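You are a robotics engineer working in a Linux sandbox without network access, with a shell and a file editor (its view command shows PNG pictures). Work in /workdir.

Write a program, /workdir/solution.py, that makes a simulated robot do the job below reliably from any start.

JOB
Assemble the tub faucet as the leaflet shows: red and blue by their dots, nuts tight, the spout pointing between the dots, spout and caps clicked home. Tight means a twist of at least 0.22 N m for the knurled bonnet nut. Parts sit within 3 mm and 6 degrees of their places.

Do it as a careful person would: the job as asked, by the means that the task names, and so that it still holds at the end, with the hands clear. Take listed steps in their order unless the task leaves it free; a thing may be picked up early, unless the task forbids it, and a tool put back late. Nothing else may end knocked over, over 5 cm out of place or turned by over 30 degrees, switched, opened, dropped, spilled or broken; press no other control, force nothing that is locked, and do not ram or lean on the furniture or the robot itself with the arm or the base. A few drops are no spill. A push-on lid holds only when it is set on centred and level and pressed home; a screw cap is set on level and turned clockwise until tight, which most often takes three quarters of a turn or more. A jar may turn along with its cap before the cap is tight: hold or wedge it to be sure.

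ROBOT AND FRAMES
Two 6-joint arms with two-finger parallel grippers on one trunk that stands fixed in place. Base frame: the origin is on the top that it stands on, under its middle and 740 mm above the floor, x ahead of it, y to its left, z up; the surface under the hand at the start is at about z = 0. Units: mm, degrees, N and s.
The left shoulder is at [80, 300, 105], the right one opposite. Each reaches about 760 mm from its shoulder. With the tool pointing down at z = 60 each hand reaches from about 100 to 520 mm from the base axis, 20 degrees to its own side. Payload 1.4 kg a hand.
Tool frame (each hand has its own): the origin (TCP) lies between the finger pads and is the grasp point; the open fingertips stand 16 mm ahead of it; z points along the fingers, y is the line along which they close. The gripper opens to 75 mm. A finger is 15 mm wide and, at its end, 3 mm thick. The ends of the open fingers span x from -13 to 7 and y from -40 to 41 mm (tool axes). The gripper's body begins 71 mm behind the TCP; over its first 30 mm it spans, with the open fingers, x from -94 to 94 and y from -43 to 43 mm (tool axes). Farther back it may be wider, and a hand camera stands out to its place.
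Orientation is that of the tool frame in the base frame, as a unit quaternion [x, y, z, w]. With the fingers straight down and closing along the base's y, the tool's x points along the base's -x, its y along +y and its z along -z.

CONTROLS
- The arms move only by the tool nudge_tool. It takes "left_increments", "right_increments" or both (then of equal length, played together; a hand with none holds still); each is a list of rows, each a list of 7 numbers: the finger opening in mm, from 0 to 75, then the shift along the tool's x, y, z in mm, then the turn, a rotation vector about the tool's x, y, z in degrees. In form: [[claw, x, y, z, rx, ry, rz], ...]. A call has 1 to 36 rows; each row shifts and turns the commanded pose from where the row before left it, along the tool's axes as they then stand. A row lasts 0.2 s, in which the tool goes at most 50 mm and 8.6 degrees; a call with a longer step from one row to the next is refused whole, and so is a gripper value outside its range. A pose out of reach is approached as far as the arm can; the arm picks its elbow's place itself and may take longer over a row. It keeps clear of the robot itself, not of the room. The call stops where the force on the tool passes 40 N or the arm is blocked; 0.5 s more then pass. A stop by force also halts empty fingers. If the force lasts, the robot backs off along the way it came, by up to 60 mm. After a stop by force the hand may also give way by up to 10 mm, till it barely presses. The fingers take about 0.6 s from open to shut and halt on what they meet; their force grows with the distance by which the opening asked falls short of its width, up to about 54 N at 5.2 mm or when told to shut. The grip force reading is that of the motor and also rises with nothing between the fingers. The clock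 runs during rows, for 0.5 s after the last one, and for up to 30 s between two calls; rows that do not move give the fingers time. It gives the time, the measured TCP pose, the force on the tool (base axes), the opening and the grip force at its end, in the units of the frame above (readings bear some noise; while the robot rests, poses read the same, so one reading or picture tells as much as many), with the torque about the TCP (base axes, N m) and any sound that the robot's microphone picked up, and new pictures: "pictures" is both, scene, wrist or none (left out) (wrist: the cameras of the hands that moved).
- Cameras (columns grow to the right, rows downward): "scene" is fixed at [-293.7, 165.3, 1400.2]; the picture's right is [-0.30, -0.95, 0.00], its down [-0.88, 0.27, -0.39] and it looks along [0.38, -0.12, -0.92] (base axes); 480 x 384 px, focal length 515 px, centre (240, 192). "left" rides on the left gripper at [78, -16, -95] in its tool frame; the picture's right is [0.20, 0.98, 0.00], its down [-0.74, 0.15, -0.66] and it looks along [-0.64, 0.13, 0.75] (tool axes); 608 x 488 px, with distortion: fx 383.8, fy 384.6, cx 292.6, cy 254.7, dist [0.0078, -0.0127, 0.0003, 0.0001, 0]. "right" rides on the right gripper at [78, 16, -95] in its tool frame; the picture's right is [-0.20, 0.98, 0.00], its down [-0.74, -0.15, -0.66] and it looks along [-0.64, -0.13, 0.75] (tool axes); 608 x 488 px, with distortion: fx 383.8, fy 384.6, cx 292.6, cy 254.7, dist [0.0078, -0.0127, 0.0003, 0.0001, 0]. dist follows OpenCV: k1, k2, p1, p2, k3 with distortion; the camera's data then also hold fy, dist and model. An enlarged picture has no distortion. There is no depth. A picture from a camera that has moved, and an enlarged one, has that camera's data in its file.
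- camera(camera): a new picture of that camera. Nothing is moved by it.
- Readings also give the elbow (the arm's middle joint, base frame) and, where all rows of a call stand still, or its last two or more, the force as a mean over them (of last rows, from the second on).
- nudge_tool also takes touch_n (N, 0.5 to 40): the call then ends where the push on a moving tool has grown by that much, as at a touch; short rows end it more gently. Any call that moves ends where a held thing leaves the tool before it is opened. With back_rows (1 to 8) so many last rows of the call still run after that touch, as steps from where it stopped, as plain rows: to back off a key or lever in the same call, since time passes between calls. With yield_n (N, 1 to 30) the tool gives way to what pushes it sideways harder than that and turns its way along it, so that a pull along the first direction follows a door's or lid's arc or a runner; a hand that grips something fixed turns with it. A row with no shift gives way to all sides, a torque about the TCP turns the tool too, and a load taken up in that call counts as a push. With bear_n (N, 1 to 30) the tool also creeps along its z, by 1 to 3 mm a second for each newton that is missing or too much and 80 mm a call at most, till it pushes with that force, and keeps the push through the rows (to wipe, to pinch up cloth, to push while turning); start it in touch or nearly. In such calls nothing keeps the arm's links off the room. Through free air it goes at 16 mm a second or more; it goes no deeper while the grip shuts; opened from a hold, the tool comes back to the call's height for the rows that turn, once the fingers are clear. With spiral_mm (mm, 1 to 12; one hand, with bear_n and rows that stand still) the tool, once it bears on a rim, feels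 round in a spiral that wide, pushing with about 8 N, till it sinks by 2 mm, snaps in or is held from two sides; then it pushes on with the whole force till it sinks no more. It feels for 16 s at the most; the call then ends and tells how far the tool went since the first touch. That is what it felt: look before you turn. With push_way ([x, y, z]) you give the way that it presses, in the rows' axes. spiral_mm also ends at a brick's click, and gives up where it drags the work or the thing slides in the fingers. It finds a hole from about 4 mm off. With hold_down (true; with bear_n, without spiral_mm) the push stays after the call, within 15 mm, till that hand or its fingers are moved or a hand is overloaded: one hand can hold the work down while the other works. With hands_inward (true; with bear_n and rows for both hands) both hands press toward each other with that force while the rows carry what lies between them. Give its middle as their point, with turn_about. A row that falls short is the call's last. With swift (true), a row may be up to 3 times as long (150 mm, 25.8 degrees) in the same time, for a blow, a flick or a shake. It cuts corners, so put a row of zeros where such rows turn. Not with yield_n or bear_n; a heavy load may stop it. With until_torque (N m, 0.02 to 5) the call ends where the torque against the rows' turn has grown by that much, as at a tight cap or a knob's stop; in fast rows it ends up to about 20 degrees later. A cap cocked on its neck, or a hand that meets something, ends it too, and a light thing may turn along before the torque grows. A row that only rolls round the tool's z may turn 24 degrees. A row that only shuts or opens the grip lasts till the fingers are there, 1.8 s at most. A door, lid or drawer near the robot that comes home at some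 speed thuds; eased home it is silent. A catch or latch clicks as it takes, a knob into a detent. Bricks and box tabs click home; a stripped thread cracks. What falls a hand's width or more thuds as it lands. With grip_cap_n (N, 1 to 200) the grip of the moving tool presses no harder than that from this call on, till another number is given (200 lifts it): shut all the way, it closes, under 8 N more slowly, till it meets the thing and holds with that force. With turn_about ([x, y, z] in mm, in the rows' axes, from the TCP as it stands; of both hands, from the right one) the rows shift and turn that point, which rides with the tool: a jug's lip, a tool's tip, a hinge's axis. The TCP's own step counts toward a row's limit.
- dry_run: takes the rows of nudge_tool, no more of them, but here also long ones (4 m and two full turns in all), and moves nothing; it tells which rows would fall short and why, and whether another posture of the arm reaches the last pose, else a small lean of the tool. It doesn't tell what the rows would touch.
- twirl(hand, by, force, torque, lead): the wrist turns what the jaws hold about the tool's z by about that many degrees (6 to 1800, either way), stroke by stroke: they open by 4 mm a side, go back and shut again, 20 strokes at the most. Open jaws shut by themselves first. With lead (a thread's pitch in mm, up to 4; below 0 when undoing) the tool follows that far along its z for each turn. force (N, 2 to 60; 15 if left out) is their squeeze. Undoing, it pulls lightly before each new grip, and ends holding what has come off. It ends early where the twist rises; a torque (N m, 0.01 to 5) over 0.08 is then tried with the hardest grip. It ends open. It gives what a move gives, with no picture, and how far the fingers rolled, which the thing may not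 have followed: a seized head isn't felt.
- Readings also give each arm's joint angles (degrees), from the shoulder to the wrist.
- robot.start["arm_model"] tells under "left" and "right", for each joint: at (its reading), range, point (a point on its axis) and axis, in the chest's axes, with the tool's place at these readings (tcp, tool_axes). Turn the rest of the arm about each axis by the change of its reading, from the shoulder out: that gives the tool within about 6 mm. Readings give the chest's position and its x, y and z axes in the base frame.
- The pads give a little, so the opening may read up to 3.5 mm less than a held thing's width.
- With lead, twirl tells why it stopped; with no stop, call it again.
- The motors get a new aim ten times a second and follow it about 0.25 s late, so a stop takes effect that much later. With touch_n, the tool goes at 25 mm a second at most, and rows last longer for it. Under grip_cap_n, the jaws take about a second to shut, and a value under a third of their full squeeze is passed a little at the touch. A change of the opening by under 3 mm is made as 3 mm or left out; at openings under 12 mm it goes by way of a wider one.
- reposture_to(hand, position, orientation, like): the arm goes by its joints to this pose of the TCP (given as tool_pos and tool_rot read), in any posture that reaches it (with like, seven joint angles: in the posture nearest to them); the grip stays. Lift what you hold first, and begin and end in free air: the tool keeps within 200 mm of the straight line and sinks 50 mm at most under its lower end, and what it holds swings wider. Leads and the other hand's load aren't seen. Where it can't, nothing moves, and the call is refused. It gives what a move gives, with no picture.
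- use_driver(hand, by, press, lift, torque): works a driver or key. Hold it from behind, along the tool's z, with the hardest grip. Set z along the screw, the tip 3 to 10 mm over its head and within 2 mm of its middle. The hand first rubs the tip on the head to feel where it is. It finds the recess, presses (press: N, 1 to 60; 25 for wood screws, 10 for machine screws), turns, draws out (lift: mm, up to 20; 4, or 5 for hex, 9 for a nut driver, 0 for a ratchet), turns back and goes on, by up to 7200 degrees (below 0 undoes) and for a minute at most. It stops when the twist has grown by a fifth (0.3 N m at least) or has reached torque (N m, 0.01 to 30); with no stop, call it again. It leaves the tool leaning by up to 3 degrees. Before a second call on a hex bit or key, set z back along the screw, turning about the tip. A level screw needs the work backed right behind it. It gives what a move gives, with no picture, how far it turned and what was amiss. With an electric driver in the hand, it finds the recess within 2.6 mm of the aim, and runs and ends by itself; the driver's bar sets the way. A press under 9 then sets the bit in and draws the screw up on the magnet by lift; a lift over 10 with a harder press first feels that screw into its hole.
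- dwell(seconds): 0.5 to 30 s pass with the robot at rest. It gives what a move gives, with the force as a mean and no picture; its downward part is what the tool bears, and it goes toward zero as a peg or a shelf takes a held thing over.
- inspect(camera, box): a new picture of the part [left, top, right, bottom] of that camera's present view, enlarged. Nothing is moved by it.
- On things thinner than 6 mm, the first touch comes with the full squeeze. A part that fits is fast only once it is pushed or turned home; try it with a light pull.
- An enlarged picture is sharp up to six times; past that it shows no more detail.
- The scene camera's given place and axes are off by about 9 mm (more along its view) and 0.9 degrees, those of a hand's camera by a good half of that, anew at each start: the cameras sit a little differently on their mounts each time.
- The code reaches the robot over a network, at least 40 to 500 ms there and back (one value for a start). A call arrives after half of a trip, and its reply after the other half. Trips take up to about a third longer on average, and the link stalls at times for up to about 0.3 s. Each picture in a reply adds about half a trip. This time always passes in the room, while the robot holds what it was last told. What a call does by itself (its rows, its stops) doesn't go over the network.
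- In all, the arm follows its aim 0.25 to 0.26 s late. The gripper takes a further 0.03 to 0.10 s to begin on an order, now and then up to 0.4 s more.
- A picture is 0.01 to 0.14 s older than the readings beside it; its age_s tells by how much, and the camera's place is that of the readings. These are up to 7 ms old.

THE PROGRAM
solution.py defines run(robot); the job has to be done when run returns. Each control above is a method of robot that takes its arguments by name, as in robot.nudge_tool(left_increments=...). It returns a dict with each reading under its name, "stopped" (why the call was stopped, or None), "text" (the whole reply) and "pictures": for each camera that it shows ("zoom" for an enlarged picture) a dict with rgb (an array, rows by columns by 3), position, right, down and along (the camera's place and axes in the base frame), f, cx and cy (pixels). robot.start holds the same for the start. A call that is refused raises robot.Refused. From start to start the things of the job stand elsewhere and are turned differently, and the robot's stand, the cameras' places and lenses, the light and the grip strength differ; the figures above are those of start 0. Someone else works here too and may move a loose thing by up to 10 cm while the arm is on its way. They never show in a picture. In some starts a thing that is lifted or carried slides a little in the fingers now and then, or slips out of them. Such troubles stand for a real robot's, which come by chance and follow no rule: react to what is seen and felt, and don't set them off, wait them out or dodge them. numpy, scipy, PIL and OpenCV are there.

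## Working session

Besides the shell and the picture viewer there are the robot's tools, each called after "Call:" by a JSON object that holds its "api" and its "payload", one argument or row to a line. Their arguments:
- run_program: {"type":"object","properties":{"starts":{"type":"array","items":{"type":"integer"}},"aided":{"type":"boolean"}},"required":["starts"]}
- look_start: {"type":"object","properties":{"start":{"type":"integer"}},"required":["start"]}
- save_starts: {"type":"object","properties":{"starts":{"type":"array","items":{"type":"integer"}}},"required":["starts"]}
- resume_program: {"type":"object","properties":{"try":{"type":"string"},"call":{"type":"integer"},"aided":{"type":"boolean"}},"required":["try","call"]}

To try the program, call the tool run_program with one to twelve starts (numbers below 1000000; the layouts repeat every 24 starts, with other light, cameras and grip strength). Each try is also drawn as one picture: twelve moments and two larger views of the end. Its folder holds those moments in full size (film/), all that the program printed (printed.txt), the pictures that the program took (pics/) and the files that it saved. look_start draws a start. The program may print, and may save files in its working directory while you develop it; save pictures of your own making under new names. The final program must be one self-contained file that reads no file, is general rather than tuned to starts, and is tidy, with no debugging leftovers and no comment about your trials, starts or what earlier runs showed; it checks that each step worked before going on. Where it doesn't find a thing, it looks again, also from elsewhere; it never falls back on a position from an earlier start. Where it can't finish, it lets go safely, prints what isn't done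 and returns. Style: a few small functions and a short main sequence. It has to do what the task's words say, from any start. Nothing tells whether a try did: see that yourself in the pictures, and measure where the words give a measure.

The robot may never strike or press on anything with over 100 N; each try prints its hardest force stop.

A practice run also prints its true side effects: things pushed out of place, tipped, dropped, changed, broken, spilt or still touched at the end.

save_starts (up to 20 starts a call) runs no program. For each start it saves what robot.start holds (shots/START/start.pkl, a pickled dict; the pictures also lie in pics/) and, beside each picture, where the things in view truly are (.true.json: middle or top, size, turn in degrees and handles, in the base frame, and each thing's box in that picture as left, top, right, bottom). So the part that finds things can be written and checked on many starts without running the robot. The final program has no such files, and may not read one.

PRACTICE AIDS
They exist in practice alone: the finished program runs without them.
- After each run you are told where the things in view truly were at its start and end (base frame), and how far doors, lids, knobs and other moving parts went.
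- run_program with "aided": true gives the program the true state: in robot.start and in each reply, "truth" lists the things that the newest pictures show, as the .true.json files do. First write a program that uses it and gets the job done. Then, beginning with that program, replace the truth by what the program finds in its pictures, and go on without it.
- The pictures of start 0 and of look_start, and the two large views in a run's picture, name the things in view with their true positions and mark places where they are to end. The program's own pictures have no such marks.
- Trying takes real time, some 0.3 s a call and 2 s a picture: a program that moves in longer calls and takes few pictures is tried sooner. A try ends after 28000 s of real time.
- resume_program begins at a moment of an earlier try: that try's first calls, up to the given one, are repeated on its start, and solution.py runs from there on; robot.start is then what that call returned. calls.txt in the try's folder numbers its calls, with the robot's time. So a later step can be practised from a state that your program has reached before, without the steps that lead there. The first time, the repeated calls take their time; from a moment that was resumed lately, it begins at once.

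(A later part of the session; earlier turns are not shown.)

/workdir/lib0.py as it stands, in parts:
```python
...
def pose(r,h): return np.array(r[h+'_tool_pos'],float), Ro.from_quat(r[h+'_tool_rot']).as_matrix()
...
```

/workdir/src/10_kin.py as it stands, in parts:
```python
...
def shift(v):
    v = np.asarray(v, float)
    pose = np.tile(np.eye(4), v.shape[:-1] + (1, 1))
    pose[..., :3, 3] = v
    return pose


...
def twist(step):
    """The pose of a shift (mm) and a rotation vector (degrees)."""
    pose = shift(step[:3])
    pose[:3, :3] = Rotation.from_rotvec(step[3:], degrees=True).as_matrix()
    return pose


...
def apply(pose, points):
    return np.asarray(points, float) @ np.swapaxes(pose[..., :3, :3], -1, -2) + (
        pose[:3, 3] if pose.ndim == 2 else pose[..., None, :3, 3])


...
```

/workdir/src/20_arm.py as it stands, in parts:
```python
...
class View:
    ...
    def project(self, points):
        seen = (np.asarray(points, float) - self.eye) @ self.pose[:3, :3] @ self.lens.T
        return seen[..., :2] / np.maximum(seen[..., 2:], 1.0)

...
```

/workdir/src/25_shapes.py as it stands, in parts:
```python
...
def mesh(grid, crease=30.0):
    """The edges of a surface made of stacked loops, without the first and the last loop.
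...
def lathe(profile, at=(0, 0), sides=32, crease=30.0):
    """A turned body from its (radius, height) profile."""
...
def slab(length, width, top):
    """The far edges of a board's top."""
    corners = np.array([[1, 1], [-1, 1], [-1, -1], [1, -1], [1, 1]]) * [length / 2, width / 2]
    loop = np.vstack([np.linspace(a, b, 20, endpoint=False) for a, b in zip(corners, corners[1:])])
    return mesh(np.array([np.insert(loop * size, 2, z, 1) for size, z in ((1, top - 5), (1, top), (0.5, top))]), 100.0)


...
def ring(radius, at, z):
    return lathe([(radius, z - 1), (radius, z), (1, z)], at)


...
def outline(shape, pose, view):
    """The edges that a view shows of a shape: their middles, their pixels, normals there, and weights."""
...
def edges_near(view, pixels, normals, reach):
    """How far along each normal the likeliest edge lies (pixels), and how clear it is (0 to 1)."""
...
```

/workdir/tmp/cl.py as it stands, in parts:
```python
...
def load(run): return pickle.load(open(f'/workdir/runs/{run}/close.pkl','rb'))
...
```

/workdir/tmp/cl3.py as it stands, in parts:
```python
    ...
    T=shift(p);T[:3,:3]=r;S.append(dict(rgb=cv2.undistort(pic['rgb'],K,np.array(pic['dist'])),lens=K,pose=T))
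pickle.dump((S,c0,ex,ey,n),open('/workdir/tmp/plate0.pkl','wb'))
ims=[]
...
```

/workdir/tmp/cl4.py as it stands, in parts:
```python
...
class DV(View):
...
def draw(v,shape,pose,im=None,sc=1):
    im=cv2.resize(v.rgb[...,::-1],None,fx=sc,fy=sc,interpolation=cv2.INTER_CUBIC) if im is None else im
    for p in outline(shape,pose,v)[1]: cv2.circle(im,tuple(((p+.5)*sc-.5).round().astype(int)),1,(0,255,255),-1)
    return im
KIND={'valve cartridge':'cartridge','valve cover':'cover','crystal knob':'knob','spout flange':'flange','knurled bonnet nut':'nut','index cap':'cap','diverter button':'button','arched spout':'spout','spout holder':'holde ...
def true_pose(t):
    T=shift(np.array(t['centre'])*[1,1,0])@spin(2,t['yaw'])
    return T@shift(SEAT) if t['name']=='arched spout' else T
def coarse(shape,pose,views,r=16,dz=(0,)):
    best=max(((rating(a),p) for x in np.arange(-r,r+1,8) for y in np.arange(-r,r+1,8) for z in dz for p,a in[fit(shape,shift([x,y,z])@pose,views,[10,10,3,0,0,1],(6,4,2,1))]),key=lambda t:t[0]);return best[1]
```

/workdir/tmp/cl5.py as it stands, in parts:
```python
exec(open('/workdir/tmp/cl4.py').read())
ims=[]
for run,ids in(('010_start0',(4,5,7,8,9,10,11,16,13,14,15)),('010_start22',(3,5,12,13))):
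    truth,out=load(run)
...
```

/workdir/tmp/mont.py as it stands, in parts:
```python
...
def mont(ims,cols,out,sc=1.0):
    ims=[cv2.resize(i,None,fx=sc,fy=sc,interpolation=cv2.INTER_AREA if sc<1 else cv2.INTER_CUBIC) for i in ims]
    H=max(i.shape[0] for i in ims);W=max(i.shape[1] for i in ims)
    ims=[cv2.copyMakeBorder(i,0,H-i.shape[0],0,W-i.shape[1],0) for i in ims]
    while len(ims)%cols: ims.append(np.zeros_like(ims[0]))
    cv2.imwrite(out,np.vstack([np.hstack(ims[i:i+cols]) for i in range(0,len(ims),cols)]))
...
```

View /workdir/tmp/a.png

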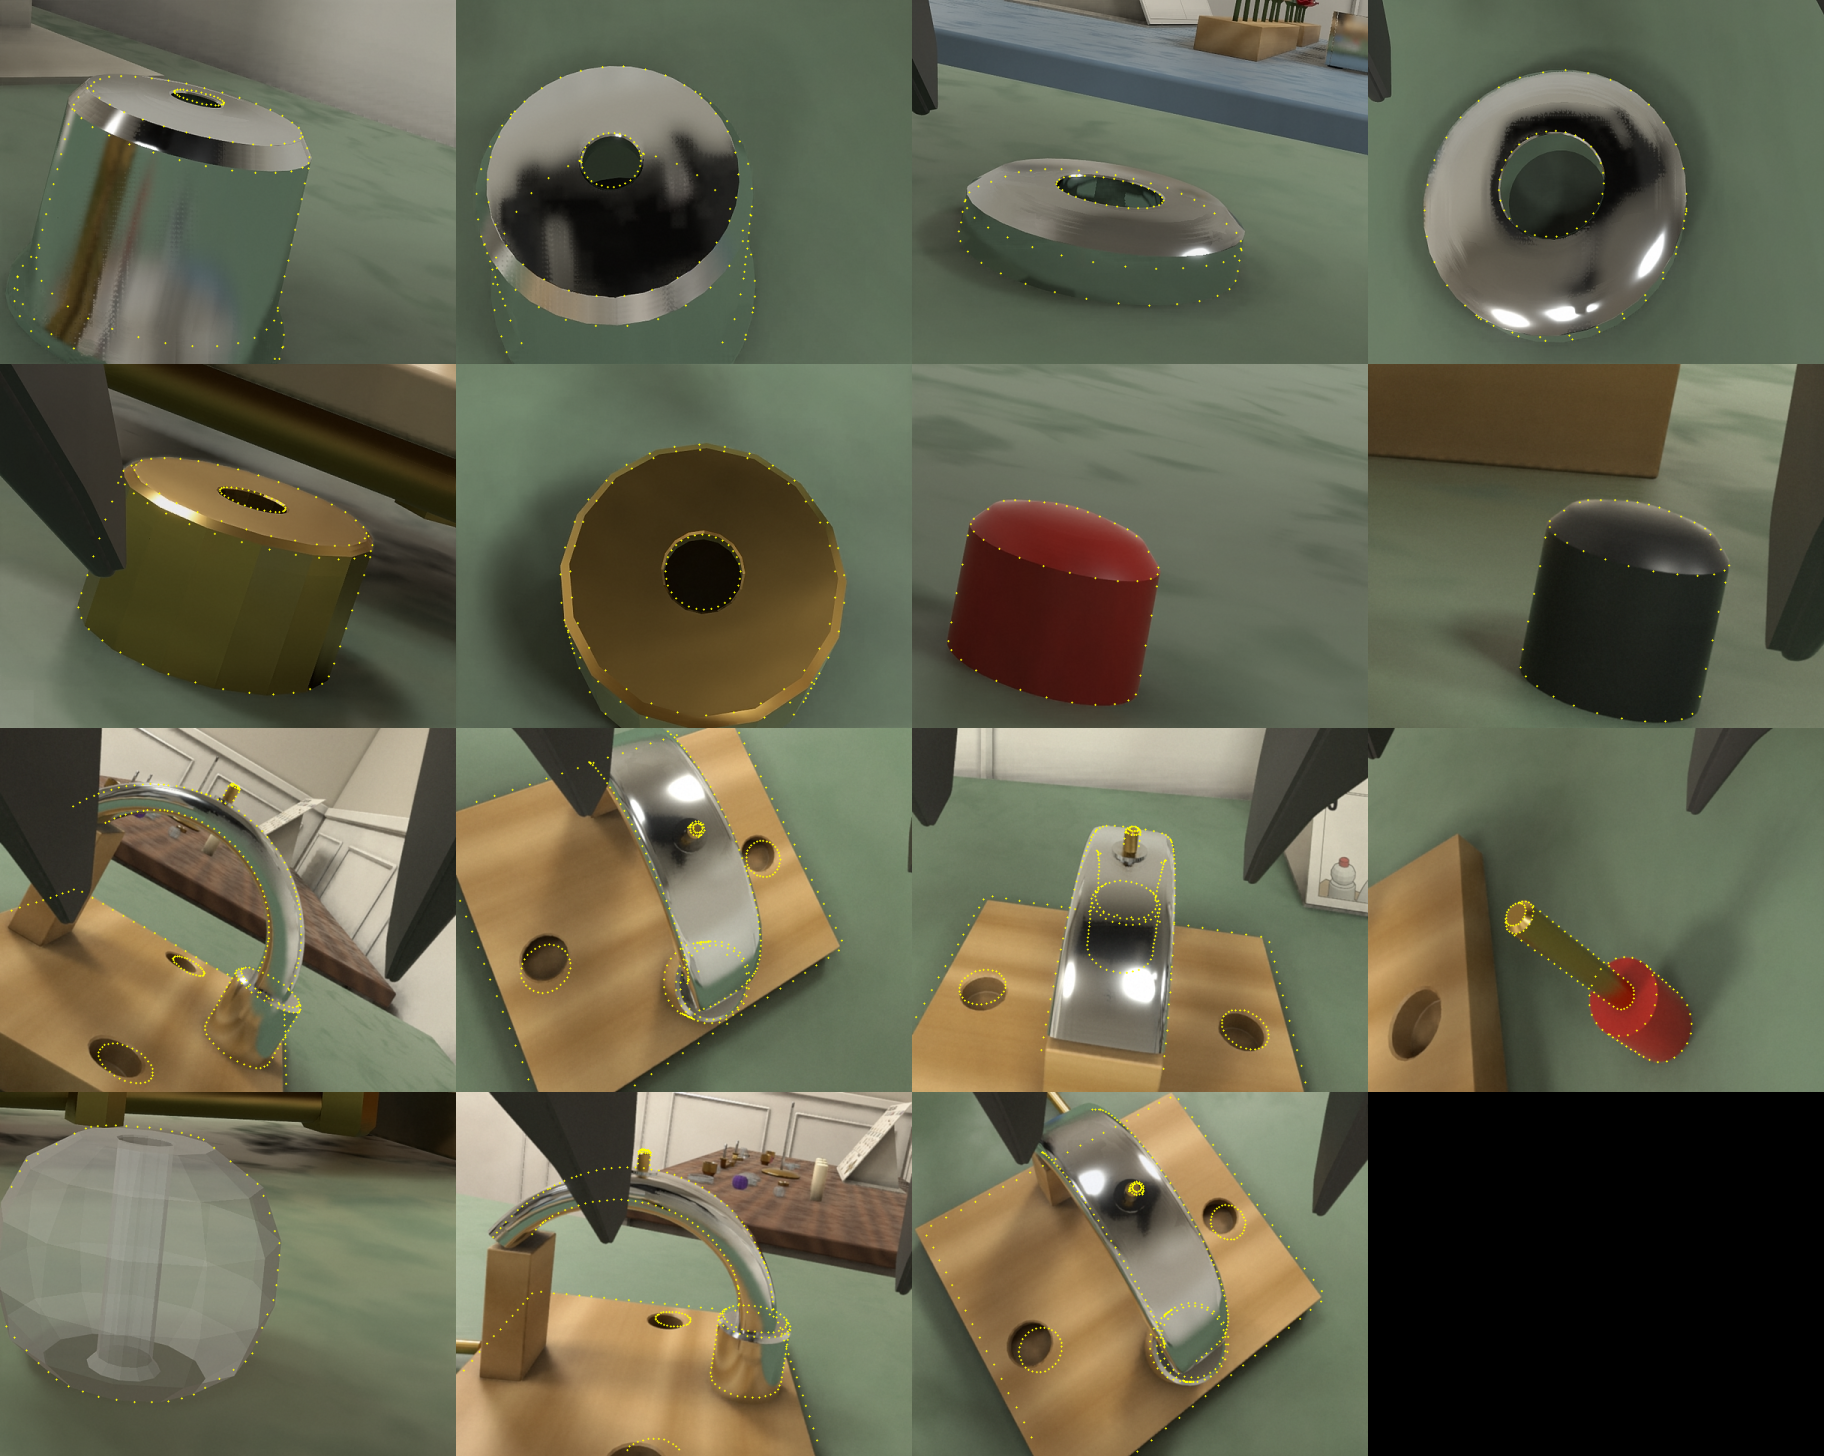

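```bash
cd /workdir && cat > tmp/shp.py <<'E'
exec(open('/workdir/tmp/cl4.py').read())
def tune(make,x0,sig,obs,prior=(6,6,6,.6,.6,1.5),reaches=(4,3,2,2,1.5,1,1,.7,.7,.5,.5,.5)):
    x=np.array(x0,float);poses=[p for p,_ in obs];n=len(x);st=np.zeros((len(obs),6))
    for reach in reaches:
        S=make(x);dS=[make(x+1e-3*np.eye(n)[k]) for k in range(n)];dS=[d if d.shape==S.shape else 2*S-make(x-1e-3*np.eye(n)[k]) for k,d in enumerate(dS)]
        N=n+6*len(obs);H=np.diag(np.r_[np.array(sig,float)**-2,np.tile(np.array(prior,float)**-2,len(obs))]);g=-H@np.r_[x-x0,st.ravel()]
        for i,(p0,vs) in enumerate(obs):
            p=p0@twist(st[i]);poses[i]=p
            for v in vs:
                pts,px,nr,w=outline(S,p,v)
                if len(pts)<6: continue
                look={tuple(r):k for k,r in enumerate(S[:,:3])};idx=[look[tuple(r)] for r in pts]
                span=max(1.5,reach*v.lens[0,0]/norm(p[:3,3]-v.eye));o,c=edges_near(v,px,nr,span)
                J=np.zeros((len(pts),N))
                for k in range(n): J[:,k]=((v.project(apply(p,dS[k][idx,:3]))-px)*nr).sum(1)/1e-3
                for k in range(6): J[:,n+6*i+k]=((v.project(apply(p0@twist(st[i]+.01*np.eye(6)[k]),pts))-px)*nr).sum(1)/.01
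                W=w*c/(1+(1.5*o/span)**2)**2/(.5*span)**2;H+=J.T*W@J;g+=J.T*W@o
        d=np.linalg.solve(H,g);x+=d[:n];st+=d[n:].reshape(-1,6)
    print(x,'\n +-',np.sqrt(np.diag(inv(H)))[:n]);return x,poses
def obs_of(kind,lst,dz=(-6,0)):
    o=[]
    for run,ids in lst:
        truth,out=load(run)
        for i in ids:
            n,c,vs,_=out[i];t=[t for t in truth if t['name']==n and norm(t['centre']-c)<1][0];v=[DV(x) for x in vs]
            o.append((coarse(SHAPES[kind],true_pose(t),v[:1],dz=dz),v))
    return o
if sys.argv[1]=='small':
    tune(lambda x:lathe([(12,0),(27,0),(27,x[0]),(x[1],x[2]),(x[3],11),(x[3],5)],crease=40.),[7,21,10,10.6],[1]*4,obs_of('flange',[('010_start0',(7,8)),('010_start22',(6,7))]))
    tune(lambda x:lathe([(9,0),(26,0),(26,2),(x[0],6),(x[0],x[1]),(x[2],x[3]),(x[4],41),(x[4],35)],crease=28.),[23.5,35,21,39,5],[1]*5,obs_of('cover',[('010_start0',(4,5)),('010_start22',(4,))]))
    tune(lambda x:lathe([(9,0),(19.85,0),(19.85,x[0]),(x[1],x[2]),(x[3],x[2]),(x[3],15)]),[20.5,18.3,22,5.2],[1]*4,obs_of('nut',[('010_start0',(9,10)),('010_start22',(8,9))]))
    tune(lambda x:lathe([(1,0),(11,0),(11,x[0]),(x[1],x[0]),(x[1],x[2]),(x[3],81),(1,81)],sides=24),[26,4,79.5,2.8],[1]*4,obs_of('cartridge',[('010_start0',(3,)),('010_start22',(3,))]))
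if sys.argv[1]=='plate':
    S,c0,ex,ey,n=pickle.load(open('/workdir/tmp/plate0.pkl','rb'));T=np.eye(4);T[:3,:3]=np.c_[ex,ey,n];T[:3,3]=c0;T=T@shift([-1,-2.4,-46])
    V=[DV(d) for d in S]
    for v in V: v.pose[:3,3]=c0+(v.pose[:3,3]-c0)/1.022;v.eye=v.pose[:3,3];v.room&=cv2.erode((v.rgb.max(-1)>70).astype(np.uint8)|(cv2.blur(v.rgb[...,0].astype(int)-v.rgb[...,2],(9,9))>8).astype(np.uint8),np.ones((7,7)))>0
    def make(x):
        vx,dy,py,pz,pr,rz,ro,ri,dr,L,Wd=x
        return np.vstack([slab(L,Wd,46),lathe([(5,46),(pr,46),(pr,pz-2.5),(pr-2.3,pz),(1,pz)],(0,py))]+[p for s in(-1,1) for p in(lathe([(9,46),(ro,46),(ro,rz-1),(ro-1,rz),(ri+1,rz),(ri,rz-1),(ri,46)],(s*vx,0)),ring(dr,(s*vx,dy),46))])
    x,p=tune(make,[115,-42,12,86,10,66,16,12,7.5,360,110],[1]*11,[(T,V)],reaches=(2,2,1.5,1,1,1,.7,.7,.5,.5))
    ims=[]
    for v in V[1::4]:
        im=draw(v,make(x),p[0],sc=3);u=min([v.project(apply(p[0],[s,0,60])) for s in(-115,115)],key=lambda u:norm(u-[304,200]));u=np.clip(u*3,230,[1824-230,1464-230]).astype(int);ims.append(im[u[1]-230:u[1]+230,u[0]-230:u[0]+230])
    mont(ims,4,'/workdir/tmp/a.png',1)
if sys.argv[1]=='spout':
    def make(x):
        sy,hy,hx,bz,sr,sh,R,cy,cz,t0,t1,w0,w1,py,pz=x
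        bend,around=np.meshgrid(np.radians(np.linspace(2,150,50)),np.linspace(0,2*np.pi,32,endpoint=False),indexing="ij")
        boxy=(np.cos(around)**4+np.sin(around)**4)**-0.25;radius=R+(t0-t1*bend)*boxy*np.sin(around);across=(w0+w1*bend)*boxy*np.cos(around)
        A=mesh(np.stack([across,radius*np.cos(bend)+cy,radius*np.sin(bend)+cz],-1),100.)
        return np.vstack([lathe([(9,0),(sr,0),(sr,sh-2),(sr-2,sh),(9,sh)]),A,lathe([(3,108),(3,112),(3,pz-1),(2,pz),(1,pz)],(0,py),16),np.vstack([slab(190,175,bz)]+[ring(12,(s*hx,hy),bz) for s in(-1,1)])-np.r_[0,sy,np.zeros(12)]])
    o=obs_of('spout',[('010_start0',(13,14,15)),('010_start22',(12,13,14))],(0,))
    x,P=tune(make,[57,12,70,0,20,36.5,69,-69,34,9,1.3,16.5,1.2,-68.5,120.5],[2]*15,o)
    mont([draw(v[1],make(x),p)[::-1,::-1] for p,(_,v) in zip(P,o)],3,'/workdir/tmp/b.png',1)
E
python3 tmp/shp.py small; python3 tmp/shp.py plate; python3 tmp/shp.py spout
```

```text
[ 7.82 23.   11.4  10.9 ] 
 +- [0.05 0.07 0.07 0.03]
[23.82 35.97 21.41 39.63  4.96] 
 +- [0.06 0.06 0.06 0.04 0.03]
[21.1  18.74 22.21  5.21] 
 +- [0.07 0.04 0.07 0.03]
[25.27  3.85 79.43  2.82] 
 +- [0.08 0.02 0.11 0.05]
[115.54 -42.15  12.12  86.21   9.82  65.85  15.49  11.38   7.23 360.33 109.31] 
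 +- [0.01 0.04 0.03 0.07 0.02 0.04 0.01 0.02 0.02 0.07 0.08]
[ 57.54   7.52  69.64  -0.15  19.92  36.99  69.16 -68.71  34.31   9.63   1.55  18.05   0.88 -69.66 120.37] 
 +- [0.09 0.07 0.05 0.15 0.03 0.14 0.1  0.08 0.2  0.06 0.04 0.07 0.04 0.13 0.17]
```

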